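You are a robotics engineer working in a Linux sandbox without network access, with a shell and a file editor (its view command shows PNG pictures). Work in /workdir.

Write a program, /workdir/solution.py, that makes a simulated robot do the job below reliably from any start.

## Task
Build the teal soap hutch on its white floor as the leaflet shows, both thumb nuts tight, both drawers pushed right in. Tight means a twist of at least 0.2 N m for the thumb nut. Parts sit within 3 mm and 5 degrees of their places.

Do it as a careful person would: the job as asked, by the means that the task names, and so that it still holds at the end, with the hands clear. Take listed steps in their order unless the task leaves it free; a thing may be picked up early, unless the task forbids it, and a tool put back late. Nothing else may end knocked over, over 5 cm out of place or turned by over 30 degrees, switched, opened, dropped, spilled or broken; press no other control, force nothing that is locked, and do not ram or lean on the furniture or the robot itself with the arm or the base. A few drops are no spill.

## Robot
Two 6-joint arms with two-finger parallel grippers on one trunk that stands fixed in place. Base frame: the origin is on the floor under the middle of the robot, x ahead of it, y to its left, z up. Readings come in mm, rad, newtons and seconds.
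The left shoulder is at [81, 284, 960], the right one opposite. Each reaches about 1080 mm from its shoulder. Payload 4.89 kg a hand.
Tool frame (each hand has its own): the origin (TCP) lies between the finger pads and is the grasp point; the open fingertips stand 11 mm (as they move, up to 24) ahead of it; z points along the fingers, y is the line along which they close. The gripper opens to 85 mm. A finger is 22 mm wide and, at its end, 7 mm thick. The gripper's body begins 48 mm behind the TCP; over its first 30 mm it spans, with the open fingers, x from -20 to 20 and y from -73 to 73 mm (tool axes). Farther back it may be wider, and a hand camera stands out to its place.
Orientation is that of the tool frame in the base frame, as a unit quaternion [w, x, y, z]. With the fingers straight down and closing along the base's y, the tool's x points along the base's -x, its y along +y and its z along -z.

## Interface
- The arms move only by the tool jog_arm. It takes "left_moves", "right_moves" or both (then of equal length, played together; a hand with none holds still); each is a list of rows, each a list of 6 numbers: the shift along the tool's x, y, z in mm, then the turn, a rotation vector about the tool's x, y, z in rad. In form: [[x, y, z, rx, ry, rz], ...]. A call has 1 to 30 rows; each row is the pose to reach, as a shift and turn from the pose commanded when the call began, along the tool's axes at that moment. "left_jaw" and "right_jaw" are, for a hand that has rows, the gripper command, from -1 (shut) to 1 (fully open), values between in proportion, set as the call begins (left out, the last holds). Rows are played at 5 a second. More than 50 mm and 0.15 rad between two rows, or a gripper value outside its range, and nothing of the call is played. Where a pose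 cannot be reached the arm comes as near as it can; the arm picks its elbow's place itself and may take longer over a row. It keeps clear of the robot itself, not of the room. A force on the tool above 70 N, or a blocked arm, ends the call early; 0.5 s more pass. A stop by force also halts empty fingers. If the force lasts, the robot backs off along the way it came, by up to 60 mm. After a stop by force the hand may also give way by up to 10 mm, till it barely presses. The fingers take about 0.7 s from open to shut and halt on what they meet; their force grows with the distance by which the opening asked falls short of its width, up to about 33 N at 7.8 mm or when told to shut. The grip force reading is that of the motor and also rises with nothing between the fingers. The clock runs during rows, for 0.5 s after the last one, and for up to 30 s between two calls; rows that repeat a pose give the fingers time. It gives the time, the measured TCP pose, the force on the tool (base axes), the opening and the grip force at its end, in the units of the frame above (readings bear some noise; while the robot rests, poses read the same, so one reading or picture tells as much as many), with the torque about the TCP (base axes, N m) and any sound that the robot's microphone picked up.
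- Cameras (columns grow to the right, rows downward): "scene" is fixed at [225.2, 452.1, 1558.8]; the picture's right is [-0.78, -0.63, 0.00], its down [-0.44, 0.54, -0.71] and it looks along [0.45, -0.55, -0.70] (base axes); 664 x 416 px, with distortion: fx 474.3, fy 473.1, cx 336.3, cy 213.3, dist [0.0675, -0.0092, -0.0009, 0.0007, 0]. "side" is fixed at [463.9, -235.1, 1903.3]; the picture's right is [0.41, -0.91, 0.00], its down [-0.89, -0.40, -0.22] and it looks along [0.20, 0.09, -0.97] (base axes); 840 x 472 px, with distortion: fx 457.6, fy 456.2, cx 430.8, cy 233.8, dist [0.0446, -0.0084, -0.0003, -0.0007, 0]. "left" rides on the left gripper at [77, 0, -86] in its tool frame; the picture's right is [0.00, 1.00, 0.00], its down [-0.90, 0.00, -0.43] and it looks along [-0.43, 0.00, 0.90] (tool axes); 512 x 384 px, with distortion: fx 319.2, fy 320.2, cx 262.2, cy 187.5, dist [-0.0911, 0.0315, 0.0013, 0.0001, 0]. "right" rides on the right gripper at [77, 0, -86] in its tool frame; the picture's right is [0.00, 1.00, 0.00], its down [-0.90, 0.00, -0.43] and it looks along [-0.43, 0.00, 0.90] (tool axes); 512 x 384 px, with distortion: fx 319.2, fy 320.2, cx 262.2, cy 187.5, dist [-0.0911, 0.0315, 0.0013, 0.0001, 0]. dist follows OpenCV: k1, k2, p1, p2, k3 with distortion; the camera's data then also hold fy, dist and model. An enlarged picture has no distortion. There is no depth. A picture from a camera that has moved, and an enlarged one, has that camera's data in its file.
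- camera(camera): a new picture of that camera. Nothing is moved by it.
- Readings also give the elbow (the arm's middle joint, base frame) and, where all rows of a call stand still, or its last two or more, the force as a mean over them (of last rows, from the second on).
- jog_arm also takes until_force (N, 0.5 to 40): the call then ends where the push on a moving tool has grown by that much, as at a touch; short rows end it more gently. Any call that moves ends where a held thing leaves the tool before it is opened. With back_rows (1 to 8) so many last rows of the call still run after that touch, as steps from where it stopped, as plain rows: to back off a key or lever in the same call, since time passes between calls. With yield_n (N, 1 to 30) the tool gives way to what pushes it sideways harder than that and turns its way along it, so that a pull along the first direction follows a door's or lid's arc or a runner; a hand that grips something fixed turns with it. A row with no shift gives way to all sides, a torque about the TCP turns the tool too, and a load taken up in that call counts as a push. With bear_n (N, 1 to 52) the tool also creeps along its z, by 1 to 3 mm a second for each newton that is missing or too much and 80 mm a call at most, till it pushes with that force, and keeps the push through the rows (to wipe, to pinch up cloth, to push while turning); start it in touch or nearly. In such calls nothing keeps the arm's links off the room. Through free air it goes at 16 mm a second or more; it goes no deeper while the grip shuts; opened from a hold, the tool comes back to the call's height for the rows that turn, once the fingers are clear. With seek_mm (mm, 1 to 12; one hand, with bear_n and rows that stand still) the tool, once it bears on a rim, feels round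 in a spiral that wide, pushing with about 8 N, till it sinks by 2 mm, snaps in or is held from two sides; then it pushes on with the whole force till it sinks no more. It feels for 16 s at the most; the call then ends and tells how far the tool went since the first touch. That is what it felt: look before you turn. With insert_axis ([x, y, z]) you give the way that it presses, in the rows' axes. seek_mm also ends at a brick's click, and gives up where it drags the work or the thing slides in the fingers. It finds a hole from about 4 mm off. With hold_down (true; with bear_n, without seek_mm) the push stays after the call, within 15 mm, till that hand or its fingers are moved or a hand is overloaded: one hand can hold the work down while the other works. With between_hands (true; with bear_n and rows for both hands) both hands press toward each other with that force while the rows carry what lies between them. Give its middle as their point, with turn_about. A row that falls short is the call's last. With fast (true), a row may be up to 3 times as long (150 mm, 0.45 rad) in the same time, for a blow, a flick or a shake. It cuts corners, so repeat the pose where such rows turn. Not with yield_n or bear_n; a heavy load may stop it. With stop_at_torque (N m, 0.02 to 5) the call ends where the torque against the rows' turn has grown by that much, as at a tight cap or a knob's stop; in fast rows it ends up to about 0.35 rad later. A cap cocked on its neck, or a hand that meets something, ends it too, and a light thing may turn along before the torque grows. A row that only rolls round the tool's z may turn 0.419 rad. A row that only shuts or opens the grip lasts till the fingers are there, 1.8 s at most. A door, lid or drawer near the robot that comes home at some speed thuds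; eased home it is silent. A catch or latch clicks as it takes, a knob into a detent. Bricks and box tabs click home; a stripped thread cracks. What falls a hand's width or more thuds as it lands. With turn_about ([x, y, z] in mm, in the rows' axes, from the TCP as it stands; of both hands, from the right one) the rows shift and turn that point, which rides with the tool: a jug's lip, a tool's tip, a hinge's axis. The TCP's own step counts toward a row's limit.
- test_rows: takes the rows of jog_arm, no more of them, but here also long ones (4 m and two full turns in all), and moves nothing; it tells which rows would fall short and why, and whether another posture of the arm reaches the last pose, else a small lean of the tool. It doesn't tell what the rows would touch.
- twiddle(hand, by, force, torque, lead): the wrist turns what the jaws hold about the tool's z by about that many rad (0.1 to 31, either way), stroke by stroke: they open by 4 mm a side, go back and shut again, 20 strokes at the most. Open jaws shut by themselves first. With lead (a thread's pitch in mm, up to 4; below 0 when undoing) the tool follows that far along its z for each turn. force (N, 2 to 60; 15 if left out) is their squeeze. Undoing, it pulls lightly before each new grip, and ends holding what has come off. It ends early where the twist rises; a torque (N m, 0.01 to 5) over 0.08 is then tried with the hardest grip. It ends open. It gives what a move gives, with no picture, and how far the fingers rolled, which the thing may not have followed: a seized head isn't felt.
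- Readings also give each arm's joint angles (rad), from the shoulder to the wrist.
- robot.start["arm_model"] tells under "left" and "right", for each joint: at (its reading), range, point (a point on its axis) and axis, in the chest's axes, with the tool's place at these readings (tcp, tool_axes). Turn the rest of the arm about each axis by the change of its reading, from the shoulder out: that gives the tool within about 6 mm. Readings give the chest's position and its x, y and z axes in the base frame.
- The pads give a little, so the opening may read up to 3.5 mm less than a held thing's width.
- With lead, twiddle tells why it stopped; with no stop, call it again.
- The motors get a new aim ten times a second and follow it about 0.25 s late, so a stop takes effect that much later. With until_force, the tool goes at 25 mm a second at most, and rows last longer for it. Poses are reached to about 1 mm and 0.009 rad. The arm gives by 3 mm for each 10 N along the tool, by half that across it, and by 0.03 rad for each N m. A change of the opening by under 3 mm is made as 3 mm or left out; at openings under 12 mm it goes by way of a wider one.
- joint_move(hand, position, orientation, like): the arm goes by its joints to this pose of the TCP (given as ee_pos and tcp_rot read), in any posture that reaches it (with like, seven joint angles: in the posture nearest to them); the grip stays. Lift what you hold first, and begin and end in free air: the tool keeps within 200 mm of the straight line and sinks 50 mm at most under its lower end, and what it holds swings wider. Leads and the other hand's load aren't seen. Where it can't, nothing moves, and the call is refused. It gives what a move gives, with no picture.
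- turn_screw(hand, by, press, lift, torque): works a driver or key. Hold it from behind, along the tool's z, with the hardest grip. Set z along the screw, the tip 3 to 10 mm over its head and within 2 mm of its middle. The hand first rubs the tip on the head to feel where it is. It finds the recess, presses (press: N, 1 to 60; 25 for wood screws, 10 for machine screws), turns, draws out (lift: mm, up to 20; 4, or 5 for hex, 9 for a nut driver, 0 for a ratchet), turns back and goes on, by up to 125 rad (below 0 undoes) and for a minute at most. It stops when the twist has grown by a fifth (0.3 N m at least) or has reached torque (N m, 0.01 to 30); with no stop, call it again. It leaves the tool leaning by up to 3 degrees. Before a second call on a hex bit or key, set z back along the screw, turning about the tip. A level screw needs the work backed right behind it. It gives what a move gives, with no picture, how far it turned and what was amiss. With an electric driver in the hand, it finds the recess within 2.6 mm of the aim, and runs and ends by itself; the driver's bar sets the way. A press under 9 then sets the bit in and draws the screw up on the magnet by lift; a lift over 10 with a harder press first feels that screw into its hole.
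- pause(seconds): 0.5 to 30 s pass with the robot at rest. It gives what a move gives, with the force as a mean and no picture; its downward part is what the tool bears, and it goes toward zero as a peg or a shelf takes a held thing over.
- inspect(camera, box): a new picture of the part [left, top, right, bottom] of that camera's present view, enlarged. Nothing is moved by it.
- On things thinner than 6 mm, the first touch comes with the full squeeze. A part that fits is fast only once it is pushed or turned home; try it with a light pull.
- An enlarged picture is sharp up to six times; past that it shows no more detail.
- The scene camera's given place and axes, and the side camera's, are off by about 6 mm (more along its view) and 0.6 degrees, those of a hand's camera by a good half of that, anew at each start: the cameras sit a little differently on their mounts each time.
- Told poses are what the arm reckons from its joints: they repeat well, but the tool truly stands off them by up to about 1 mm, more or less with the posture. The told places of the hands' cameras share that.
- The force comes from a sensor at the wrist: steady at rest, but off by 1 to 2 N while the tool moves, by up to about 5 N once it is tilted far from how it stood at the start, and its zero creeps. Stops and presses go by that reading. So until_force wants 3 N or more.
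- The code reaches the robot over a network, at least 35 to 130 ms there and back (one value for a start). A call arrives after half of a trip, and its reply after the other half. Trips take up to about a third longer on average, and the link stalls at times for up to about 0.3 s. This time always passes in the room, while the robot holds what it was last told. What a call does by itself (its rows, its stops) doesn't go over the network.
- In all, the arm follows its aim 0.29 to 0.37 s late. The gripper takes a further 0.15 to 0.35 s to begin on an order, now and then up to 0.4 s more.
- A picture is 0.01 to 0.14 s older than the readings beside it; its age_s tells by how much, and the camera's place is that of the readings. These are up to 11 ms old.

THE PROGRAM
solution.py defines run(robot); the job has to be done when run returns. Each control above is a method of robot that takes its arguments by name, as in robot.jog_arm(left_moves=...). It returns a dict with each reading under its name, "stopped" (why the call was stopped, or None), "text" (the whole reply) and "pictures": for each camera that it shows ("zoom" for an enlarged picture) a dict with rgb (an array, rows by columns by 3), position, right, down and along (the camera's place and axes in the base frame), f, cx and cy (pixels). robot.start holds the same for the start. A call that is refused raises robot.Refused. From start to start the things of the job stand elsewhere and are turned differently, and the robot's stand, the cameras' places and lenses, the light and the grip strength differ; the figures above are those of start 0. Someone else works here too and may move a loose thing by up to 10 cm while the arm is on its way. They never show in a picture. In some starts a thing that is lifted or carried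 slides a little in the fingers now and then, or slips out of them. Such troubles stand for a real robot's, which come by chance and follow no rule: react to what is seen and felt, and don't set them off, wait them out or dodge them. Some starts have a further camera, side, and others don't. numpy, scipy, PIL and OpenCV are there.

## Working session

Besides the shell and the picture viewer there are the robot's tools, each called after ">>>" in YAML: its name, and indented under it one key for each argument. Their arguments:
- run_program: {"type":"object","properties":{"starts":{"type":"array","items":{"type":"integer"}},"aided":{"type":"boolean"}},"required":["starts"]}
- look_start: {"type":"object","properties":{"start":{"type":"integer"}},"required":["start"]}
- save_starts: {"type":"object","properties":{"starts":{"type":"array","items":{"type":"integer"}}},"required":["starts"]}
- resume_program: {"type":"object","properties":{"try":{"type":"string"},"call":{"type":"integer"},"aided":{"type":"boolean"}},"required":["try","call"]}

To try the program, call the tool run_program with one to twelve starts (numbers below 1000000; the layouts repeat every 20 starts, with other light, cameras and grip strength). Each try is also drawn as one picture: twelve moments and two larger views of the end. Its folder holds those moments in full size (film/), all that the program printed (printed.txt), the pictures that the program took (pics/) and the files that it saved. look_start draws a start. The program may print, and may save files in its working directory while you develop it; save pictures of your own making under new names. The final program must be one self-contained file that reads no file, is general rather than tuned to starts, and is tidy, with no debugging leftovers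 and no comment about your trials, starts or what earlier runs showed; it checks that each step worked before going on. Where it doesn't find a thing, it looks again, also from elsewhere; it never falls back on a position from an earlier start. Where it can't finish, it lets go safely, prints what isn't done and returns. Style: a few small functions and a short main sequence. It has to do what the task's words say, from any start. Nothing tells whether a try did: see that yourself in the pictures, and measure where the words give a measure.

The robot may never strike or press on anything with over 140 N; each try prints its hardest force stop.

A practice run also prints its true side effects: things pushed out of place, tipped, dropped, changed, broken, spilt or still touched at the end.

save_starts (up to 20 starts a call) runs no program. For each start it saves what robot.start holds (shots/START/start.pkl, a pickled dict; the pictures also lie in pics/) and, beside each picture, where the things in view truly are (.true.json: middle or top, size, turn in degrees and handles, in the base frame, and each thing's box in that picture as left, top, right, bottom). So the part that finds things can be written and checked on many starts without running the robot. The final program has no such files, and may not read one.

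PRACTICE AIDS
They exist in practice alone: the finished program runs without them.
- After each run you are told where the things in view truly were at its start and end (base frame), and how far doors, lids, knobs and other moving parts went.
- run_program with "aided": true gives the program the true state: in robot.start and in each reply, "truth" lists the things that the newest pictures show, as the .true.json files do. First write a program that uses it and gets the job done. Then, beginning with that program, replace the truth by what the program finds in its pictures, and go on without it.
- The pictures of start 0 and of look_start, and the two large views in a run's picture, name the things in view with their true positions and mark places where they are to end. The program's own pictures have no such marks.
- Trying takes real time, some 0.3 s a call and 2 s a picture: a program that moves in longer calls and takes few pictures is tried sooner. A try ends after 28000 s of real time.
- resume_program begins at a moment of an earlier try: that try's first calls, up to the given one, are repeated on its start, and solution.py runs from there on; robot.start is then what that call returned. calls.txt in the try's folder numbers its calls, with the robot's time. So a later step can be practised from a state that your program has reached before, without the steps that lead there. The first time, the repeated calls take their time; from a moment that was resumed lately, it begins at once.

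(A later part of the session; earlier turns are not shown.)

```bash
cd /workdir; cat src/a_geom.py src/a2_parts.py
```

```text
"""Builds the soap hutch in the leaflet's order, guided by the two hand cameras.

Lengths are in mm and poses are 4 x 4 matrices in the base frame. A part's own axes are those
that it has in the finished hutch: x to the back, y to the left, z up.
"""
import collections
import contextlib
import copy
import functools
import itertools

import cv2
import numpy as np
from scipy.linalg import eigh
from scipy.spatial.distance import cdist
from scipy.spatial.transform import Rotation

X, Y, Z = np.eye(3)
SAME = np.eye(4)
BENCH = 740.0


class Trouble(Exception):
    """A step that did not work."""


# ---------------------------------------------------------------- poses

def shift(x=0.0, y=0.0, z=0.0):
    pose = np.eye(4)
    pose[:3, 3] = x, y, z
    return pose


def twist(step):
    """The pose that shifts by step[:3] and turns by the rotation vector step[3:]."""
    pose = shift(*step[:3])
    pose[:3, :3] = cv2.Rodrigues(np.array(step[3:], float))[0]
    return pose


def turn(axis, degrees):
    pose = np.eye(4)
    pose[:3, :3] = cv2.Rodrigues(axis * np.radians(degrees))[0]
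    return pose


def turn_at(point, axis, degrees):
    return shift(*point) @ turn(axis, degrees) @ inv(shift(*point))


def fingers_down(yaw, tilt):
    """The tool with its fingers down, tilted forward about the line along which they close."""
    return turn(Z, yaw) @ turn(Y, 180 - tilt)


def inv(pose):
    return np.linalg.inv(pose)


def step_between(a, b):
    """The shift and turn that lead from pose a to pose b, along the axes of a."""
    way = inv(a) @ b
    return np.r_[way[:3, 3], Rotation.from_matrix(way[:3, :3]).as_rotvec()]


def apart(a, b):
    """How far two poses lie apart, in mm and degrees."""
    step = step_between(a, b)
    return np.linalg.norm(step[:3]), np.degrees(np.linalg.norm(step[3:]))


def placed(pose, points):
    return np.asarray(points) @ pose[:3, :3].T + pose[:3, 3]


def unit(v):
    return v / np.maximum(np.linalg.norm(v, axis=-1, keepdims=True), 1e-9)


# ---------------------------------------------------------------- shapes

def loft(colour, outlines, axis, levels):
    """The faces and edges of a solid that has these outlines at rising levels along the axis 0, 1 or 2."""
    rings = np.array([np.insert(np.array(outline, float), axis, level, 1) for outline, level in zip(outlines, levels)])
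    up = np.eye(3)[axis]
    if np.cross(rings[0], np.roll(rings[0], -1, 0)).sum(0) @ up < 0:
        rings = rings[:, ::-1]
    ahead = np.roll(rings, -1, 1)
    sides = unit(np.cross(ahead[:-1] - rings[:-1], rings[1:] - rings[:-1]))
    normals = np.concatenate([[sides[0] * 0 - up], sides, [sides[0] * 0 + up]])
    faces, edges = [(rings[0], -up, colour, False), (rings[-1], up, colour, False)], []
    for k, i in np.ndindex(rings.shape[:2]):
        edges.append((rings[k, i], ahead[k, i], normals[k, i], normals[k + 1, i]))
        if k < len(sides):
            rounded = max(sides[k, i] @ sides[k, i - 1], sides[k, i] @ sides[k, (i + 1) % len(rings[k])]) > 0.8
            faces.append((np.array([rings[k, i], ahead[k, i], ahead[k + 1, i], rings[k + 1, i]]), sides[k, i], colour, rounded))
            edges.append((rings[k, i], rings[k + 1, i], sides[k, i - 1], sides[k, i]))
    return faces, edges


def prism(colour, outline, axis, low, high):
    return loft(colour, [outline] * 2, axis, sorted((low, high)))


def box(colour, xs, ys, zs):
    return prism(colour, [(xs[0], ys[0]), (xs[1], ys[0]), (xs[1], ys[1]), (xs[0], ys[1])], 2, *zs)


def arc(centre, radius, start, end, count):
    angles = np.radians(np.linspace(start, end, count))
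    return list(np.c_[np.cos(angles), np.sin(angles)] * radius + centre)


def peg(colour, centre, width, axis, low, high):
    return prism(colour, arc(centre, width / 2, 0, 342, 20), axis, low, high)


def turned(colour, centre, widths, levels):
    return loft(colour, [arc(centre, width / 2, 0, 342, 20) for width in widths], 2, levels)


def unmarked(solid):
    """A solid that hides and bars things, but whose own edges are not looked for."""
    faces, edges = solid
    return faces, [(a, b, 0 * a, 0 * b) for a, b, _, _ in edges]


def moved(pose, solids):
    axes = pose[:3, :3]
    return [([(placed(pose, corners), axes @ normal, *look) for corners, normal, *look in faces],
             [(*placed(pose, (a, b)), axes @ one, axes @ other) for a, b, one, other in edges]) for faces, edges in solids]


def both(size):
    return -size / 2, size / 2


class Thing:
    """A rigid thing made of prisms, with its pose as last measured."""

    def __init__(self, name, solids, pose=None):
        self.name, self.solids, self.pose = name, solids, pose
        self.faces = [face for faces, _ in solids for face in faces]
        self.edges = np.array([edge for _, edges in solids for edge in edges])
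        ends = [np.array(edges)[:, :2].reshape(-1, 3) for _, edges in solids]
        self.boxes = np.array([(corners.min(0), corners.max(0)) for corners in ends])
        self.dots = np.vstack([np.linspace(a, b, int(np.linalg.norm(b - a) / 12) + 2) for a, b, _, _ in self.edges])
        self.dots = self.dots[np.unique(np.round(self.dots / 3), axis=0, return_index=True)[1]]
        self.corners = np.array(list(itertools.product(*zip(self.dots.min(0), self.dots.max(0)))))

    def points(self):
        return placed(self.pose, self.dots)

    def distance(self, points):
        """How far each point lies outside the boxes round the solids."""
        local = placed(inv(self.pose), points)[:, None]
        out = np.maximum(self.boxes[:, 0] - local, local - self.boxes[:, 1])
        return (np.linalg.norm(np.maximum(out, 0), axis=2) + np.minimum(out.max(2), 0)).min(1)

    def at(self, pose):
        """The same thing, thought of as lying elsewhere."""
        other = copy.copy(self)
        other.pose = pose
        return other


# ---------------------------------------------------------------- the parts

HOLES = [(x, y) for y in (-135, 135) for x in (40, -55)]
PEGS = (-54, -18, 18, 54)
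FLOOR_TOP, CHEEK_HEIGHT, DOWEL_DEPTH = 18.0, 165.0, 13.0
LOOSE = 38.0  # the opening at which the back panel can swing upright between leaning fingers


def floor_shape():
    jig = [unmarked(box("wood", (x * i, 103 * i), (y * j, 168 * j), (0, 11)))
           for i in (-1, 1) for j in (-1, 1) for x, y in ((48, 150.5), (85.5, 111))]
    return [box("white", (-84.9, 85), both(300), (0, 18)), box("teal", (-85, -84.9), both(300), (0, 17.9)),
            box("wood", (-75, 65), both(8), (18, 29.5)), *(peg("dark", hole, 10.3, 2, 18, 18.05) for hole in HOLES), *jig]


def dowel_shape():
    return [turned("wood", (0, 0), (5.3, 8, 8, 5.3), (0, 2.5, 32.5, 35))]


def strip_shape():
    return [box("wood", both(30), both(160), (-5, 12.5)), *(peg("dark", (0, y), 10.3, 2, 12.5, 12.55) for y in PEGS),
            *(peg("white", (0, y), 7, 2, 12.5, 12.55) for y in (-72, 72))]


def comb_shape():
    return [box("wood", (x - 9, x + 9), ys, (-5, 34.5)) for x in (-24.5, 60.5) for ys in ((-22, -8), (8, 62), (78, 132), (139, 156.5))]


def rests_shape():
    return [box("wood", (6 * i, 22 * i), (90.5 * j, 108.5 * j), (-29, 3.5)) for i in (-1, 1) for j in (-1, 1)]


def cheek_shape(inward):
    low = [(-85, 0), (85, 0), (85, 100), (-54, 100), (-54, 86.7), (-66, 86.7), (-66, 100), *arc((-73, 88), 12, 90, 180, 5)]
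    high = [(85, 100), (85, 165), *arc((22, 145), 20, 90, 180, 6), *arc((-33, 135), 35, 0, -90, 8)]
    return [prism("teal", low, 1, *both(15)), prism("teal", high, 1, *both(15)), peg("steel", (35, 0), 5.7, 2, 165, 190),
            box("wood", (-74, 66), (7.5 * inward, 15.5 * inward), (52, 60)),
            box("wood", (70.5, 77.2), (1.5 * inward, 7.52 * inward), (1, 165.02))]


def shelf_shape():
    return [box("white", (-68, 77), both(253), (0, 8.6)), box("white", (-77, -68), both(253), (0, 19.4)),
            box("white", (-40, 77), both(9), (8.6, 41.4))]


def rod_shape():
    return [peg("steel", (0, 0), 9.5, 1, *both(289)), *(peg("steel", (0, 0), 15, 1, s * 144.5, s * 154) for s in (-1, 1))]


def roof_shape():
    return [box("teal", both(75), both(300), (0, 15)), box("teal", (28.5, 37.5), both(220), (15, 43)),
            *(peg("dark", (-12.5, y), 7.5, 2, 15, 15.05) for y in (-135, 135))]


def nut_shape():
    return [peg("brass", (0, 0), 18.3, 2, 0, 4.8), turned("brass", (0, 0), (27, 27, 22.5), (4.8, 15.7, 16.8))]


def drawer_shape():
    return [box("teal", (-77, -68), both(121), (0, 49.3)), box("white", (71, 77), both(109), (0, 45)),
            *(box("white", (-68, 77), (s * 54.5, s * 60.5), (0, 45)) for s in (-1, 1)),
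            box("white", (-68, 71), both(109), (0, 4)),
            peg("white", (0, 27), 9, 0, -88.5, -77), peg("white", (0, 27), 17, 0, -94, -88.5)]


def fingertip(opening):
    """How far the fingertips stand ahead of the TCP."""
    return np.sqrt(57 ** 2 - (opening / 2 - 5) ** 2) - 32.6


def hand_shape(opening):
    gap, tip = opening / 2, fingertip(opening)
    finger = [(gap, tip), (gap + 7.5, tip), (gap + 7.5, tip - 8), (gap + 14, tip - 8), (gap + 14, tip - 42), (gap, tip - 42)]
    links = [(gap, tip - 43), (gap + 14, tip - 36), (gap + 32, tip - 42), (62 + 0.12 * opening, -62 - 0.3 * opening),
             (45, -100), (0, -100), (0, -47), (0.7 * gap, -47)]
    return [*(prism("dark", np.array(part) * [side, 1], 0, *both(width))
              for part, width in ((finger, 22), (links, 36)) for side in (-1, 1)),
            box("dark", (58, 95), both(28), (-116, -80)), box("dark", (-54, -30), both(28), (-116, -80)),
            prism("dark", arc((0, 0), 39, 0, 315, 8), 2, -200, -100)]


# A grip is the tool's pose, seen from the part. A goal is a place for a part, with the names of the things
# that take it there, a function that gives the ways in for a grip, and one that ends the job.
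# A way holds the part's poses, seen from the goal: first those while it is held, then those
# that the hand goes on to as if it still held it.
Grip = collections.namedtuple("Grip", "cost pose width point")
Goal = collections.namedtuple("Goal", "pose mates ways finish")
Way = collections.namedtuple("Way", "cost held after turn", defaults=[(), SAME])
CHEEKS = ("right cheek", "left cheek")


def pinches(points, yaw, width, tilts, cost=0.0):
    """Grips whose fingertips cross one of the points, the first being the best; yaw 0 closes along y."""
    return [Grip(cost + 0.3 * k + (tilt / 40) ** 2, shift(*point) @ fingers_down(yaw + flip, tilt)
                 @ shift(-np.clip(0.3 * tilt, -11, 11), 0, -fingertip(width)), width, np.array(point, float))
            for k, point in enumerate(points) for flip in (0, 180) for tilt in tilts]


def spins(axis, step, span=360):
    return [turn(axis, angle) for angle in range(0, span, step)]


def flat(height=0.0, step=5, span=360):
    """The ways in which a thing may stand on the bench."""
    return [shift(z=BENCH + height) @ spin for spin in spins(Z, step, span)]


class Part(Thing):
    """A thing to build in.

    lies are the ways in which it may lie, and rise lifts it out of there. home is its goal.
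    alike are the turns that leave it looking the same.
    """

    def __init__(self, name, solids, lies, rise, grips, home, alike=(SAME,)):
        super().__init__(name, solids)
        self.lies, self.rise, self.grips, self.home, self.alike = lies, rise, grips, home, alike


def from_above(height):
    return lambda grip: [Way(0, [shift(z=height), shift(z=height - 12), SAME])]


def shelf_ways(grip):
    """Rolled, the shelf is narrower and can't catch the edge of a cheek; it is levelled between them."""
    level = [shift(-30, 0, 4), shift(z=4), SAME]
    return [Way(0, [shift(x, 0, 32) @ turn_at(4.3 * Z, X, roll) for x in (-165, -147, -30)] + level) for roll in (-13, 13)]


def drawer_ways(grip):
    return [Way(0, [*(shift(x, 0, 3) for x in (-163, -135, -60)), shift(-60)])]


def panel_ways(grip):
    """The arms are too short to hold the panel upright over its grooves. It is set into their mouths
    leaning, drawn against their front walls and pushed upright by the loosened fingers."""
    steps = [shift(x, 0, CHEEK_HEIGHT + z) for x, z in ((2, 8), (2, -2), (-1, -3.5))]
    loose = shift((LOOSE - grip.width) / 2)
    return [Way(lean / 3, [step @ turn_at(-3 * X, Y, -lean) for step in steps],
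                [shift(z=CHEEK_HEIGHT - 3) @ tilt @ loose for tilt in (turn(Y, -lean), turn_at(grip.point, Y, -lean - 15))])
            for lean in range(9, 28, 3)]


def roof_ways(grip):
    """The holes have play enough for the roof to lean a little."""
    return [Way(lean / 2, [shift(z=z) @ turn_at((-37.5, 0, 0), Y, -lean) for z in (31, 19, 0)]) for lean in (0, 2, 4)]


def rod_ways(grip):
    return [Way(roll / 40, [shift(z=z) @ turn(Y, -roll) for z in (22, 11)]) for roll in (0, 15, 30, 45)]


def nut_ways(grip):
    """The hand screws the nut down in strokes, the longer the better."""
    return [Way(120 / half, [shift(z=z) @ turn(Z, half) for z in (16, 6.5)], [turn(Z, half * k) for k in (1, 0.5, 0, -0.5, -1)])
            for half in (30, 45, 60)]


def dowel(hole):
    return Part("dowel", dowel_shape(), flat(5, span=1), 30, pinches([(0, 0, 17)], 0, 8, range(-40, 41, 10))[:9],
                Goal(shift(*hole, FLOOR_TOP - DOWEL_DEPTH), ["floor"], from_above(DOWEL_DEPTH + 6), set_down), spins(Z, 15))


def cheek(name, side):
    return Part(name, cheek_shape(-side), flat(5), 45,
                pinches([(14, 0, 126), (-15, 0, 74), (-32, 0, 68)], 0, 15, range(-60, 61, 10)),
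                Goal(shift(0, 135 * side, FLOOR_TOP), ["floor", "dowel"], from_above(35 - DOWEL_DEPTH + 6), set_down))


def panel():
    grips = [grip for y in range(-60, 61, 20)
             for grip in pinches([(0, y, 126), (0, y, 136)], 90, 6, range(-70, 71, 10), (y / 30) ** 2)]
    return Part("back panel", [box("white", both(6), both(265), (0, 162.5))], flat(5, span=180), 45, grips,
                Goal(shift(73.8, 0, FLOOR_TOP), CHEEKS, panel_ways, stand_up), spins(Z, 180))


def shelf():
    return Part("shelf", shelf_shape(), flat(), 30, pinches([(x, 0, 13) for x in (0, 15, -15, 30, -25)], 0, 9, range(-30, 31, 10)),
                Goal(shift(-7, 0, FLOOR_TOP + 60), CHEEKS, shelf_ways, set_down))


def rod():
    grips = [grip for y in (0, -30, 30) for grip in pinches([(0, y, -9)], 90, 9.5, range(-40, 41, 10), abs(y) / 30)]
    return Part("rod", rod_shape(), flat(29, 3, 180), 30, grips,
                Goal(shift(-60, 0, FLOOR_TOP + 91.5), CHEEKS, rod_ways, set_down), spins(Z, 180))


def roof():
    grips = [grip for y in range(-90, 91, 30) for point, width, cost in (((33, y, 19), 9, 0), ((0, y, 3.5), 75, 1))
             for grip in pinches([point], 90, width, range(-50, 51, 10), cost + (y / 40) ** 2)]
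    return Part("roof", roof_shape(), flat(step=4), 30, grips,
                Goal(shift(47.5, 0, FLOOR_TOP + CHEEK_HEIGHT), CHEEKS, roof_ways, set_down))


def nut(side):
    return Part("thumb nut", nut_shape(), flat(span=1), 30,
                pinches([(0, 0, 4)], 0, 27, range(-40, 41, 10))[:9],
                Goal(shift(35, 135 * side, FLOOR_TOP + CHEEK_HEIGHT + 15), CHEEKS, nut_ways, screw_on), spins(Z, 15))


def drawer(side):
    return Part("drawer", drawer_shape(), flat(), 30, pinches([(-72.5, y, 24) for y in (25, -25)], 90, 9, range(-30, 31, 10)),
                Goal(shift(-7, 65.75 * side, FLOOR_TOP), ["floor", *CHEEKS], drawer_ways, push_home))
```

```bash
cd /workdir; cat src/b_see.py src/b2_search.py
```

```text
# ---------------------------------------------------------------- fitting shapes to pictures

LAB = {"bench": (42, 10, 16), "white": (72, 1, 4), "teal": (55, -30, -3), "wood": (50, 14, 30),
       "brass": (42, 5, 42), "steel": (42, 0, 2), "dark": (12, 2, 3)}
BEVEL = 0.6  # the radius to which the parts' edges are rounded


class Picture:
    """An undistorted picture; its pose has the columns right, down, along and position."""

    def __init__(self, data, mount):
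        self.f, self.centre = data["f"], np.array([data["cx"], data["cy"]])
        self.pose = shift(*data["position"])
        axes = np.array([data["right"], data["down"], data["along"]]).T
        self.pose[:3, :3] = Rotation.from_matrix(axes).as_matrix()
        self.pose = self.pose @ mount
        rgb = cv2.GaussianBlur(data["rgb"].astype(np.float32) / 255, (0, 0), 0.7)
        self.lab = cv2.cvtColor(rgb, cv2.COLOR_RGB2Lab)
        self.size = np.array(self.lab.shape[1::-1])
        self.hands = []

    def project(self, points):
        """Pixels and depths of points of the base frame."""
        local = placed(inv(self.pose), points)
        return local[..., :2] / np.maximum(local[..., 2:], 1) * self.f + self.centre, local[..., 2]


def render(picture, things):
    """The nearness (one over depth), look and colour that each pixel ought to have."""
    near = np.zeros(picture.size[::-1], np.float32)
    index = np.zeros(near.shape, np.int32)
    looks, colours = [hash(("bench", 0, 0, 2))], [LAB["bench"]]
    for thing in things + picture.hands:
        view = inv(picture.pose) @ thing.pose
        for corners, normal, colour, rounded in thing.faces:
            local, facing = placed(view, corners), view[:3, :3] @ normal
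            if facing @ local[0] >= 0 or local[:, 2].min() < 8:
                continue
            pixels = local[:, :2] / local[:, 2:] * picture.f + picture.centre
            low = np.maximum(pixels.min(0).astype(int), 0)
            high = np.minimum(pixels.max(0).astype(int) + 2, picture.size)
            if (high <= low).any():
                continue
            inside = np.zeros((high - low)[::-1], np.uint8)
            cv2.fillPoly(inside, [np.round((pixels - low) * 16).astype(np.int32)], 1, shift=4)
            u, v = ((np.arange(low[k], high[k]) - picture.centre[k]) / picture.f for k in (0, 1))
            nearness = (facing[0] * u + facing[1] * v[:, None] + facing[2]) / (facing @ local[0])
            nearness = nearness.clip(1 / local[:, 2].max(), 1 / local[:, 2].min())
            window = np.s_[low[1]:high[1], low[0]:high[0]]
            front = (inside > 0) & (nearness > near[window])
            near[window][front], index[window][front] = nearness[front], len(looks)
            way = () if rounded else np.round(2 * thing.pose[:3, :3] @ normal).astype(int).tolist()
            looks.append(hash((colour, *way)))
            colours.append(LAB[colour])
    return cv2.erode(near, np.ones((3, 3))), np.array(looks)[index], np.array(colours, np.float32)[index]


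def outline(picture, thing, rendering):
    """Points on the edges of a thing that the picture ought to show.

    Gives the points, their pixels, the direction across the edge, the colour step to expect
    in that direction, and whether the edge stands apart from others.
    """
    a, b = placed(thing.pose, thing.edges[:, 0]), placed(thing.pose, thing.edges[:, 1])
    normals = thing.edges[:, 2:] @ thing.pose[:3, :3].T
    front = np.einsum("eki,ei->ek", normals, picture.pose[:3, 3] - a) > 0
    sharp = (normals[:, 0] * normals[:, 1]).sum(1) < 0.8
    corner = normals.sum(1)
    rim = unit(np.cross(b - a, a - picture.pose[:3, 3]))
    rim = np.where(front.all(1)[:, None], unit(corner), rim * np.sign((rim * corner).sum(1))[:, None])
    a, b = (end + BEVEL * sharp[:, None] * (rim - corner) for end in (a, b))
    (from_pixel, from_depth), (to_pixel, to_depth) = picture.project(a), picture.project(b)
    shown = ((front.sum(1) == 1) | (front.all(1) & sharp)) & (np.minimum(from_depth, to_depth) > 20)
    counts = np.ceil(np.linalg.norm(to_pixel - from_pixel, axis=1) / 4).clip(1, 300).astype(int) * shown
    edge = np.repeat(np.arange(len(a)), counts)
    along = (np.arange(len(edge)) - (np.cumsum(counts) - counts)[edge] + 0.5) / counts[edge]
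    points = a[edge] + along[:, None] * (b - a)[edge]
    pixels, depth = picture.project(points)
    across = unit(to_pixel - from_pixel)[edge, ::-1] * [1, -1]
    near, look, colour = rendering

    def beside(image, offset):
        u, v = np.round(pixels + offset * across).clip(0, picture.size - 1).astype(int).T
        return image[v, u]

    keep = ((pixels > 5) & (pixels < picture.size - 6)).all(1) & (beside(near, 0) * (depth - 2) < 1)
    keep &= beside(look, -1.6) != beside(look, 1.6)
    alone = (beside(look, -4) == beside(look, -1.6)) & (beside(look, 4) == beside(look, 1.6))
    step = beside(colour, 1.6) - beside(colour, -1.6)
    return points[keep], pixels[keep], across[keep], step[keep], alone[keep]


def contrast(picture, pixels, across, step, reach):
    """How strong an edge of the expected sense is at each pixel from -reach to reach across."""
    line = pixels[:, None] + np.arange(-reach - 1, reach + 2)[:, None] * across[:, None]
    aside = 1.2 * across[:, None, ::-1] * [1, -1]
    lab = sum(cv2.remap(picture.lab, (line + k * aside).astype(np.float32), None, cv2.INTER_LINEAR,
                        borderMode=cv2.BORDER_REPLICATE) for k in (-1, 0, 1)) / 3
    slope = (lab[:, 2:] - lab[:, :-2]) / 2
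    sense = np.einsum("npi,ni->np", unit(slope), unit(step * [0.5, 1, 1]))
    return np.linalg.norm(slope, axis=2) * np.where(step.any(1)[:, None], (1 + 2 * sense).clip(0, 1), 1)


def leverage(picture, points, across, pose):
    """How far each point moves across its edge, in pixels, for a small step of pose."""
    local = placed(inv(picture.pose), points)
    inward = -(across * local[:, :2]).sum(1) / local[:, 2]
    pull = np.c_[across, inward] * picture.f / local[:, 2:] @ picture.pose[:3, :3].T @ pose[:3, :3]
    return np.c_[pull, np.cross(placed(inv(pose), points), pull)]


def best_step(strength, rows, spread, expected):
    """The step, within about its spread, that lays the most points on edges."""
    if len(rows) < 10:
        return np.zeros(6)
    strength = cv2.GaussianBlur((strength / (strength + 3)).astype(np.float32), (7, 1), 1.2)
    strength[:, [0, -1]] = strength.mean()
    reach, random = strength.shape[1] // 2, np.random.default_rng(0)
    best, some = np.zeros((1, 6)), np.arange(len(rows))[::len(rows) // 400 + 1]
    for scale in (1.0, 0.4, 0.2, 0.1):
        steps = np.r_[best, best[random.integers(len(best), size=2000)] + random.normal(size=(2000, 6)) * spread * scale]
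        at = np.round(steps @ rows[some].T + expected[some] + reach).astype(int).clip(0, 2 * reach)
        score = strength[some, at].mean(1) - 0.003 * ((steps / spread) ** 2).sum(1)
        best = steps[np.argsort(-score)[:20]]
    return best[0]


def nearest_peaks(strength, expected, width):
    """For each point the offset of the edge near the expected one, and how much it counts."""
    before, here, after = strength[:, :-2], strength[:, 1:-1], strength[:, 2:]
    offset = np.arange(here.shape[1]) - here.shape[1] // 2
    offset = offset + (0.5 * (before - after) / np.minimum(before + after - 2 * here, -1e-6)).clip(-1, 1)
    peak = (here >= before) & (here > after)
    weight = peak * here ** 2 / (here ** 2 + 2) * np.exp(-0.5 * ((offset - expected[:, None]) / width) ** 2)
    pick = np.arange(len(weight)), weight.argmax(1)
    return offset[pick], weight[pick]


def edge_samples(pictures, scene, things, movers, reach):
    """For each point on the things' outlines: how the movers and the mount shift it, the contrast
    across it, how far to trust it, and the numbers of its thing and its picture."""
    samples = []
    for picture in pictures:
        rendering = render(picture, things + [thing for thing in scene if thing not in things])
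        for k, thing in enumerate(things):
            points, pixels, across, step, alone = outline(picture, thing, rendering)
            if len(points):
                rows = np.zeros((len(points), len(movers) + 1, 6))
                rows[:, -1] = rows[:, movers.index(picture)] = -leverage(picture, points, across, picture.pose)
                if thing in movers:
                    rows[:, k] = leverage(picture, points, across, thing.pose)
                samples.append((rows.reshape(len(points), -1), contrast(picture, pixels, across, step, reach),
                                np.where(alone, 0.3, 0.04), np.full(len(points), k), np.full(len(points), movers.index(picture))))
    return [np.concatenate(column) for column in zip(*samples)]


def fit(pictures, scene, spreads, anchors=(), wobble=(1e-3, 1e-6), mount=(1e-3, 1e-6)):
    """Moves things, each by about its spread at most, till their edges lie on those in the pictures.

    Anchors are things that stay. Each picture may be off by wobble (mm, rad), and all of them
    together by mount. Gives the share of its edges that each thing was found to have, and the
    correction of the mount.
    """
    things, movers = [*spreads, *anchors], [*spreads, *pictures]
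    spread = np.concatenate([*spreads.values(), *[np.repeat(wobble, 3)] * len(pictures), np.repeat(mount, 3)])
    moved = np.zeros(len(spread))
    for reach, widths in ((30, (3, 2, 1.5)), (8, (2.5, 1.5, 1, 1)), (4, (1.2, 1, 0.8, 0.8))):
        samples = edge_samples(pictures, scene, things, movers, reach)
        if not samples:
            return dict.fromkeys(things, 0.0), SAME
        rows, strength, trust, owner, source = samples
        expected = np.zeros(len(rows))
        for k in reversed(range(len(movers) if reach > 10 else 0)):
            block, mine = np.s_[6 * k:6 * k + 6], (owner == k) & (k < len(spreads))
            mine |= (source == k) & ((owner >= len(spreads)) | (mount[0] > 1))
            room = spread[block] + spread[-6:] * (k >= len(spreads))
            expected += rows[:, block] @ best_step(strength[mine], rows[mine, block], room, expected[mine])
        for width in widths:
            offset, weight = nearest_peaks(strength, expected, width)
            weighted = rows.T * (weight * trust)
            step = np.linalg.solve(weighted @ rows + np.diag(spread ** -2.0), weighted @ offset - moved / spread ** 2)
            expected = rows @ step
        moved += step
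        for k, mover in enumerate(movers):
            mover.pose = mover.pose @ twist(step[6 * k:6 * k + 6] + step[-6:] * (mover in pictures))
    found = {thing: share(rows[owner == k, 6 * k:6 * k + 3], weight[owner == k] > 0.2) for k, thing in enumerate(things[:len(spreads)])}
    return found, twist(moved[-6:])


def share(pulls, found):
    """The share of edge points that were found; it is less if those that fix one direction are missing."""
    ways, slack = unit(pulls), 6 * np.eye(3)
    worst = eigh(ways[found].T @ ways[found] + slack, ways.T @ ways + slack, eigvals_only=True)[0]
    plain = found.sum() / (len(found) + 5)
    return np.sqrt(plain * min(plain, worst))


def hue(lab):
    """Which of a few plain colours each pixel is nearest to, however brightly it is lit."""
    plain = np.array([LAB[colour] for colour in ("bench", "white", "teal", "brass")], float)
    return cdist(*(c[:, 1:] / (c[:, :1] + 16) for c in (lab, plain))).argmin(1)


def colour_share(pictures, thing, scene):
    """The share of a thing's pixels that have the colour they ought to."""
    others, right = [t for t in scene if t is not thing], []
    for picture in pictures:
        near, _, colour = render(picture, others + [thing])
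        mine = near > render(picture, others)[0]
        right += list(hue(picture.lab[mine]) == hue(colour[mine]))
    return sum(right) / (len(right) + 5)


def likeness(pictures, thing, scene, spread, anchors=(), wobble=(1e-3, 1e-6)):
    """Fits a copy of the thing to the pictures; gives how well it fits, from 0 to 1, and its pose."""
    ghost, views = thing.at(thing.pose), [copy.copy(picture) for picture in pictures]
    edges = fit(views, scene, {ghost: spread}, anchors, wobble)[0][ghost]
    return edges * (0.4 + 0.6 * colour_share(views, ghost, scene)), ghost.pose

# ---------------------------------------------------------------- searching the bench

CELL = 4.0
AREA_LOW, AREA_CELLS = np.array([440.0, -1020.0]), np.array([200, 430])


class Survey:
    """The colour slopes that several pictures agree on, in level planes over the bench.

    What the known things hide is left out, and so are their own edges.
    """

    def __init__(self, pictures, known):
        self.pictures, self.planes, self.sources = pictures, {}, []
        for picture in pictures:
            near, look, _ = render(picture, known)
            near[(look != np.roll(look, 1, 0)) | (look != np.roll(look, 1, 1))] = 1
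            lab = cv2.GaussianBlur(picture.lab, (0, 0), picture.f / 330) * np.float32([0.5, 1, 1])
            self.sources.append(np.dstack([lab, cv2.dilate(near, np.ones((3, 3)))]))

    def plane(self, height):
        level = round(height / 5)
        if level not in self.planes:
            xs, ys = np.meshgrid(*(AREA_LOW[k] + CELL * np.arange(AREA_CELLS[k]) for k in (0, 1)), indexing="ij")
            total, count = 0, 0
            for picture, source in zip(self.pictures, self.sources):
                pixels, depth = picture.project(np.dstack([xs, ys, np.full_like(xs, 5 * level)]))
                view = cv2.remap(source, pixels.astype(np.float32), None, cv2.INTER_LINEAR, borderValue=(0, 0, 0, 1))
                seen = cv2.erode(np.uint8(view[..., 3] * np.maximum(depth - 8, 10) < 1), np.ones((3, 3)))
                slope = np.dstack(np.gradient(view[..., :3], axis=(0, 1))).transpose(2, 0, 1)
                total, count = total + seen * slope / (np.linalg.norm(slope, axis=0) + 3), count + seen
            self.planes[level] = np.float32(total / (count + 1.0))
        return self.planes[level]

    def match(self, thing, pose):
        """For every cell of the bench, how well the thing would fit there, lying as in pose."""
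        eye = shift(-300, 0, pose[2, 3] + 470) @ turn(Y, 147) @ turn(Z, -90)
        model = Picture(dict(f=400, cx=160, cy=160, rgb=np.zeros((320, 320, 3)), position=eye[:3, 3],
                             right=eye[:3, 0], down=eye[:3, 1], along=eye[:3, 2]), SAME)
        ghost = thing.at(pose)
        points, _, across, step, _ = outline(model, ghost, render(model, [ghost]))
        way = unit(leverage(model, points, across, SAME)[:, :2])
        weights = np.float32(way[:, :, None] * unit(step * [0.5, 1, 1])[:, None]).reshape(-1, 6)
        chosen = np.flatnonzero(step.any(1))
        chosen, inner = chosen[::len(chosen) // 90 + 1], AREA_CELLS - 90
        score = np.zeros(inner, np.float32)
        for k in chosen:
            i, j = np.round(points[k, :2] / CELL).astype(int).clip(-45, 45) + 45
            score += np.einsum("c,cij->ij", weights[k], self.plane(points[k, 2])[:, i:i + inner[0], j:j + inner[1]])
        return score / max(len(chosen), 1)

    def guesses(self, thing, lies):
        """The likeliest poses of a thing, out of all places and the given ways to lie."""
        scores = np.array([self.match(thing, lie) for lie in lies])
        for _ in range(60):
            k, i, j = np.unravel_index(scores.argmax(), scores.shape)
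            yield shift(*(AREA_LOW + CELL * (np.array([i, j]) + 45))) @ lies[k]
            alike = [np.linalg.norm(step_between(lies[k], lie)[3:]) < 0.6 for lie in lies]
            scores[alike, max(i - 5, 0):i + 6, max(j - 5, 0):j + 7] = -1
```

```bash
cd /workdir; cat src/c_arm.py src/d_plan.py
```

```text
# ---------------------------------------------------------------- the arms

UPPER_ARM, FOREARM, WRIST_OFFSET, WRIST_LINK, WRIST_TO_TCP = 425, 392, 134, 100, 242
WIDE = 85.0


@functools.lru_cache
def gripper(opening):
    return Thing("gripper", hand_shape(opening))


class Arm:
    """One arm with its gripper and camera.

    Its posture is told by six numbers: the bearing, radius and height of the wrist, seen from
    the shoulder, and the pitch, lean and roll of the tool.
    """

    def __init__(self, cell, name, side):
        self.cell, self.name, self.side = cell, name, side
        self.shoulder = shift(*cell.reading["chest position"]) @ shift(60, 420 * side)
        self.lens = Picture(cell.reading["pictures"][name], SAME)
        self.camera, self.mount = inv(self.pose) @ self.lens.pose, SAME
        self.aim, self.load, self.grip = self.pose, None, None
        self.rest = shift(430, 470 * side, BENCH + 420) @ fingers_down(0, 10)

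    def read(self, what):
        return np.array(self.cell.reading[f"{self.name}_{what}"], float)

    @property
    def pose(self):
        pose = shift(*self.read("ee_pos"))
        pose[:3, :3] = Rotation.from_quat(np.roll(self.read("tcp_rot"), -1)).as_matrix()
        return pose

    @property
    def opening(self):
        return float(self.read("opening").clip(0, WIDE))

    @property
    def other(self):
        return next(arm for arm in self.cell.arms if arm is not self)

    def posture(self, pose):
        x, y, z = placed(inv(self.shoulder) @ pose, -WRIST_TO_TCP * Z)
        radius = np.sqrt(max(x * x + y * y - WRIST_OFFSET ** 2, 1))
        bearing = np.degrees(np.arctan2(y, x) + self.side * np.arctan2(WRIST_OFFSET, radius))
        axes = turn(Z, -bearing) @ pose @ turn(Y, 180)
        angles = np.arctan2(axes[0, 2], axes[2, 2]), np.arcsin(-axes[1, 2].clip(-1, 1)), np.arctan2(axes[1, 0], axes[1, 1])
        return np.r_[bearing, radius - WRIST_LINK * np.cos(angles[0]), z + WRIST_LINK * np.sin(angles[0]), np.degrees(angles)]

    def chain(self, posture):
        """The tool's pose in a posture, and balls (centre and radius) that fill out the arm."""
        bearing, radius, height, pitch, lean, roll = posture
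        plane, across = self.shoulder @ turn(Z, bearing), -self.side * WRIST_OFFSET
        link = plane @ shift(radius, across, height) @ turn(Y, pitch)
        hand = link @ shift(WRIST_LINK) @ turn(X, lean) @ turn(Z, roll) @ turn(Y, 180) @ shift(z=WRIST_TO_TCP)
        span = np.hypot(radius, height)
        rise = np.arctan2(height, radius) + np.arccos(min((span ** 2 + UPPER_ARM ** 2 - FOREARM ** 2) / (2 * span * UPPER_ARM), 1))
        elbow, wrist = UPPER_ARM * np.array([np.cos(rise), 0, np.sin(rise)]), np.array([radius, 0, height])
        centres = np.vstack([placed(plane, np.linspace(0.4 * elbow, elbow, 5) + across * Y), placed(plane, np.linspace(elbow, wrist, 8)),
                             placed(plane, np.linspace(wrist - 0.15 * across * Y, wrist + 0.7 * across * Y, 4)),
                             placed(link, np.outer((-20, 25, 70), X)),
                             placed(hand, np.outer((-265, -220, -175, -130), Z))])
        return hand, np.c_[centres, np.full(len(centres), 50)]

    def spare(self, pose):
        """About how many mm the arm has to spare in this pose; below 0 it is out of reach."""
        bearing, radius, height, pitch, lean, roll = self.posture(pose)
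        return min(UPPER_ARM + FOREARM - np.hypot(radius, height), radius - 220, 6 * (173.5 - abs(roll)),
                   6 * (72 - abs(lean)), 6 * (70 - abs(pitch + 20)), 6 * (80 - abs(bearing)))

    def balls(self, pose):
        hand = [(0, 0, -10, 45), (0, 35, -70, 45), (0, -35, -70, 45), (70, 0, -98, 35)]
        return np.vstack([self.chain(self.posture(pose))[1], [(*placed(pose, ball[:3]), ball[3]) for ball in hand]])

    def gaps(self, pose, opening, things, load=None, balls=None):
        """The room that the arm and its load, at this pose, leave to the bench, to things and to balls."""
        dots = [placed(pose, gripper(round(opening)).dots)]
        dots += [load.at(pose @ inv(self.grip)).points()] if load else []
        body = np.vstack([np.insert(np.vstack(dots), 3, 0, axis=1), self.chain(self.posture(pose))[1]])
        low, high = body[:, :3] - body[:, 3:], body[:, :3] + body[:, 3:]
        gaps = [low[:, 2].min() - BENCH]
        for thing in things:
            corners = placed(thing.pose, thing.corners)
            close = body[((low < corners.max(0) + 50) & (high > corners.min(0) - 50)).all(1)]
            gaps.append((thing.distance(close[:, :3]) - close[:, 3]).min() if len(close) else np.inf)
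        if balls is not None:
            gaps.append((cdist(body[:, :3], balls[:, :3]) - body[:, 3:] - balls[:, 3]).min() - 65)
        return np.array(gaps)

    def call(self, control, **options):
        reading = self.cell.reading
        reading.update(getattr(self.cell.robot, control)(**options))
        for arm in self.cell.arms:
            if arm.load and arm.opening < 2:
                part, arm.load, self.aim = arm.load, None, self.pose
                raise Trouble(f"the {part.name} slipped out of the fingers")
            if arm.load:
                arm.load.pose = arm.pose @ inv(arm.grip)
        return reading["stopped"] or ("out of reach" if "out of reach" in reading["text"] else None)

    def play(self, poses, opening=None, **options):
        """Moves the tool through the poses, one a row; gives why it was stopped, if it was."""
        if opening is not None:
            options[f"{self.name}_jaw"] = float(np.clip(2 * opening / WIDE - 1, -1, 1))
        for k in range(0, len(poses), 30):
            rows = [step_between(self.aim, pose).tolist() for pose in poses[k:k + 30]]
            stopped = self.call("jog_arm", **{f"{self.name}_moves": rows}, **options)
            self.aim = self.pose if stopped or "bear_n" in options else self.aim @ twist(rows[-1])
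            if stopped:
                return stopped
        return None

    def slide(self, goal, stride=25.0, **options):
        """Moves the tool in a straight line, by stride a row."""
        step = step_between(self.aim, goal)
        count = int(max(np.linalg.norm(step[:3]), np.linalg.norm(step[3:]) * 300) / stride) + 1
        return self.play([self.aim @ twist(step * k / count) for k in range(1, count + 1)], **options)

    def sync(self):
        """In free air the tool stands near its aim; this keeps the aim as reckoned from drifting."""
        self.aim = self.aim @ twist(0.3 * step_between(self.aim, self.pose))

    def jaws(self, opening):
        self.play([self.aim] * 3, opening)

    def route(self, goal):
        """Rows that lead to the goal, over and in front of what is in the way, or None."""
        ends = np.array([self.posture(self.aim), self.posture(goal)])
        things, balls = self.cell.obstacles(self.load), self.other.balls(self.other.pose)
        needed = np.minimum(self.gaps(self.aim, self.opening, things, self.load, balls) - 0.5, 2)
        best, least = None, np.inf
        for up, back in sorted(itertools.product((0, 50, 110, 180, 260), (0, 90, 190)), key=sum):
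            cost = (up + back) / 300
            if cost >= least:
                break
            vias = ends + [0, -back, up, 0, 0, 0]
            vias[:, 1] = np.minimum(vias[:, 1], np.sqrt(np.maximum((UPPER_ARM + FOREARM - 12) ** 2 - vias[:, 2] ** 2, 0)))
            poses = self.rows_through([ends[0], *vias, ends[1]] if cost else ends)
            for pose in poses[:-1]:
                gaps = self.gaps(pose, self.opening, things, self.load, balls)
                cost += np.exp(1.5 - gaps / (11 if self.load else 7)).sum() if (gaps > needed).all() else np.inf
                if cost >= least:
                    break
            else:
                best, least = poses, cost
        return best

    def rows_through(self, postures):
        poses = []
        for a, b in zip(postures, postures[1:]):
            marks = [self.chain(posture)[0] for posture in np.linspace(a, b, 9)]
            longest = max(max(np.array(apart(*pair)) / (36, 6.5)) for pair in zip(marks, marks[1:]))
            poses += [self.chain(posture)[0] for posture in np.linspace(a, b, int(8 * longest) + 2)[1:]]
        return poses

    def travel(self, goal, opening=None):
        """Takes the tool through free air to the goal; the other arm makes room if it has to."""
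        poses = self.route(goal)
        stopped = self.play(poses + [goal], opening) if poses else "no free way"
        if stopped in ("no free way", "out of reach") and not self.other.load and self.other.park():
            return self.travel(goal, opening)
        if not stopped and apart(self.pose, goal)[0] > 4:
            self.aim = self.pose
            stopped = self.slide(goal, 5)
        if stopped:
            raise Trouble(f"the {self.name} arm did not get there: {stopped}")
        self.sync()

    def park(self):
        """Takes the arm out of the way; tells whether it had to move."""
        if apart(self.pose, self.rest)[0] < 20 or not self.route(self.rest):
            return False
        self.travel(self.rest, WIDE)
        return True

    def snap(self, points=None):
        """A picture by this hand's camera, enlarged to show the points."""
        low, high = np.zeros(2), self.lens.size
        if points is not None:
            self.lens.pose = self.pose @ self.camera
            pixels, depth = self.lens.project(points)
            pixels = pixels.clip(0, high)
            half = np.maximum(np.ptp(pixels, axis=0) / 2 + 10, high * np.clip(42 / depth.mean(), 1 / 12, 1))
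            middle = (pixels.min(0) + pixels.max(0)) / 2
            low, high = np.maximum(middle - half, 0), np.minimum(middle + half, high)
        reply = self.cell.robot.inspect(camera=self.name, box=[int(v) for v in (*low, *high)])
        picture = Picture(reply["pictures"]["zoom"], self.mount)
        picture.hands = [gripper(round(arm.opening)).at(arm.pose) for arm in self.cell.arms]
        return picture

    def eye_pose(self, target, yaw, pitch, distance):
        """The tool's pose from which the camera sees the target a little off the fingers."""
        sight = self.camera @ turn(X, 5)
        pose = fingers_down(yaw, pitch - np.degrees(np.arccos(sight[2, 2])))
        return shift(*(target - placed(pose @ sight, distance * Z))) @ pose

    def watch(self, points, way, distance=420.0, keep_off=()):
        """Takes the camera to where it has a free view of the points, from about the given way."""
        target, options = points.mean(0), []
        balls = np.vstack([self.other.balls(pose) for pose in (self.other.pose, *keep_off)])
        for yaw, pitch, far in itertools.product(range(-135, 136, 15), (15, 30, 42, 54, 66), (1, 1.3, 1.7, 2.2)):
            pose = self.eye_pose(target, yaw, pitch, far * distance)
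            if self.spare(pose) > 25:
                eye = (pose @ self.camera)[:3, 3]
                rays = np.linspace(points, eye, 20)[2:]
                hidden = (cdist(rays.reshape(-1, 3), balls[:, :3]) < balls[:, 3]).any(1).reshape(len(rays), -1)
                for thing in self.cell.things:
                    hidden |= (thing.distance(rays.reshape(-1, 3)) < 0).reshape(hidden.shape)
                cost = 1 - unit(target - eye) @ unit(way) + 0.3 * far + hidden.any(0).mean()
                options.append((cost + apart(self.pose, pose)[0] / 4000, len(options), pose))
        for _, _, pose in sorted(options):
            if self.gaps(pose, WIDE, self.cell.obstacles(), balls=balls).min() > 25 and self.route(pose):
                return self.travel(pose, WIDE)
        raise Trouble(f"the {self.name} camera finds no view")


class Cell:
    """The robot, the things that it has seen, and fences round what else it must keep clear of."""

    def __init__(self, robot):
        self.robot, self.reading = robot, dict(robot.start)
        self.arms = [Arm(self, "left", 1), Arm(self, "right", -1)]
        self.floor = Thing("floor", floor_shape())
        self.things, self.hutch, self.span = [], [self.floor], None
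        self.fences = [Thing("not yet seen", [box("bench", (550, 1200), both(2000), (0, 200))], shift(z=BENCH))]

    def others(self, but):
        return [thing for thing in self.things if thing is not but]

    def obstacles(self, but=None):
        return self.others(but) + self.fences


# ---------------------------------------------------------------- choosing a hand and a grip

STAND_OFF = 70.0
READY = shift(-15, 0, 28)  # leaves room for a part that has slid down in the fingers
Plan = collections.namedtuple("Plan", "cost arm grip take goal way")


def wider(grip):
    return min(grip.width + 14, WIDE)


def strain(arm, poses, near, opening, things):
    """What it costs to go through poses at the edge of the reach, and through near close to things."""
    spare = np.array([arm.spare(pose) for pose in poses])
    if spare.min() < 4:
        return np.inf
    gaps = np.concatenate([arm.gaps(pose, opening, things) for pose in near])
    return np.exp(2 - spare / 14).sum() + np.exp(0.5 - gaps / 4).sum() if gaps.min() > 0.5 else np.inf


def best_take(cell, arm, part, grip):
    """The least strain of taking the part, and the turn that leaves it alike to do it with."""
    options = []
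    for alike in part.alike:
        pose = part.pose @ alike @ grip.pose
        near = [pose, pose @ shift(z=-30), pose @ shift(z=-STAND_OFF)]
        options.append((strain(arm, near + [shift(z=part.rise) @ pose], near, wider(grip), cell.obstacles()), alike))
    return min(options, key=lambda option: option[0])


def best_way(cell, arm, part, grip, goal, turns):
    """The easiest way to the goal, in the base frame, for a part in this grip and turned by one of the turns."""
    options = []
    for alike, way in itertools.product(turns, goal.ways(grip)):
        held, after = ([goal.pose @ pose @ alike for pose in poses] for poses in (way.held, way.after))
        near = [pose @ grip.pose for pose in held + after]
        near.append(near[-1] @ shift(z=-40))
        cost = way.cost + strain(arm, near + [READY @ near[0]], near, wider(grip), cell.obstacles(part))
        options.append(Way(cost, held, after, alike))
    return min(options, key=lambda way: way.cost)


def choose(cell, part, goal, most=np.inf):
    """The easiest plan to take a part from where it lies to the goal, or None."""
    best = Plan(most, None, None, None, None, None)
    for grip, arm in itertools.product(sorted(part.grips, key=lambda grip: grip.cost), cell.arms):
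        cost, take = best_take(cell, arm, part, grip) if grip.cost < best.cost else (np.inf, None)
        if grip.cost + cost < best.cost:
            way = best_way(cell, arm, part, grip, goal, part.alike)
            best = min(best, Plan(grip.cost + cost + way.cost, arm, grip, take, goal, way), key=lambda plan: plan.cost)
    return best if best.arm else None


@contextlib.contextmanager
def imagined(poses):
    """Thinks of things as lying elsewhere for a while."""
    real = {thing: thing.pose for thing in poses}
    for thing, pose in poses.items():
        thing.pose = pose
    yield
    for thing, pose in real.items():
        thing.pose = pose


def spots(cell, part):
    """Free places on the bench for a part, those near it and square to the hutch first."""
    options = []
    for x, y, angle in itertools.product(range(-200, 201, 10), range(-300, 301, 10), (0, 15, -15, 45, -45, 90, -90)):
        pose = shift(part.pose[0, 3] + x, part.pose[1, 3] + y, BENCH) @ turn(Z, angle)
        points = part.at(pose).points()
        if (cell.span[0] < points[:, :2]).all() and (points[:, :2] < cell.span[1]).all():
            options.append((np.hypot(x + 35, y) + (abs(angle) + apart(part.pose, pose)[1]) / 2, len(options), pose, points))
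    for _, _, pose, points in sorted(options):
        if all(thing.distance(points).min() > 7 for thing in cell.obstacles(part)):
            yield Goal(pose, (), from_above(15), set_down)


def detour(cell, part, built=()):
    """A plan to lay the part at a place from which it can be built in, once these others are."""
    for spot in itertools.islice(spots(cell, part), 40):
        with imagined({part: spot.pose, **{other: other.home.pose for other in built}}):
            onward = choose(cell, part, part.home, 40)
        plan = onward and choose(cell, part, spot, 12)
        if plan:
            return plan
    raise Trouble(f"no hand gets at the {part.name}")
```

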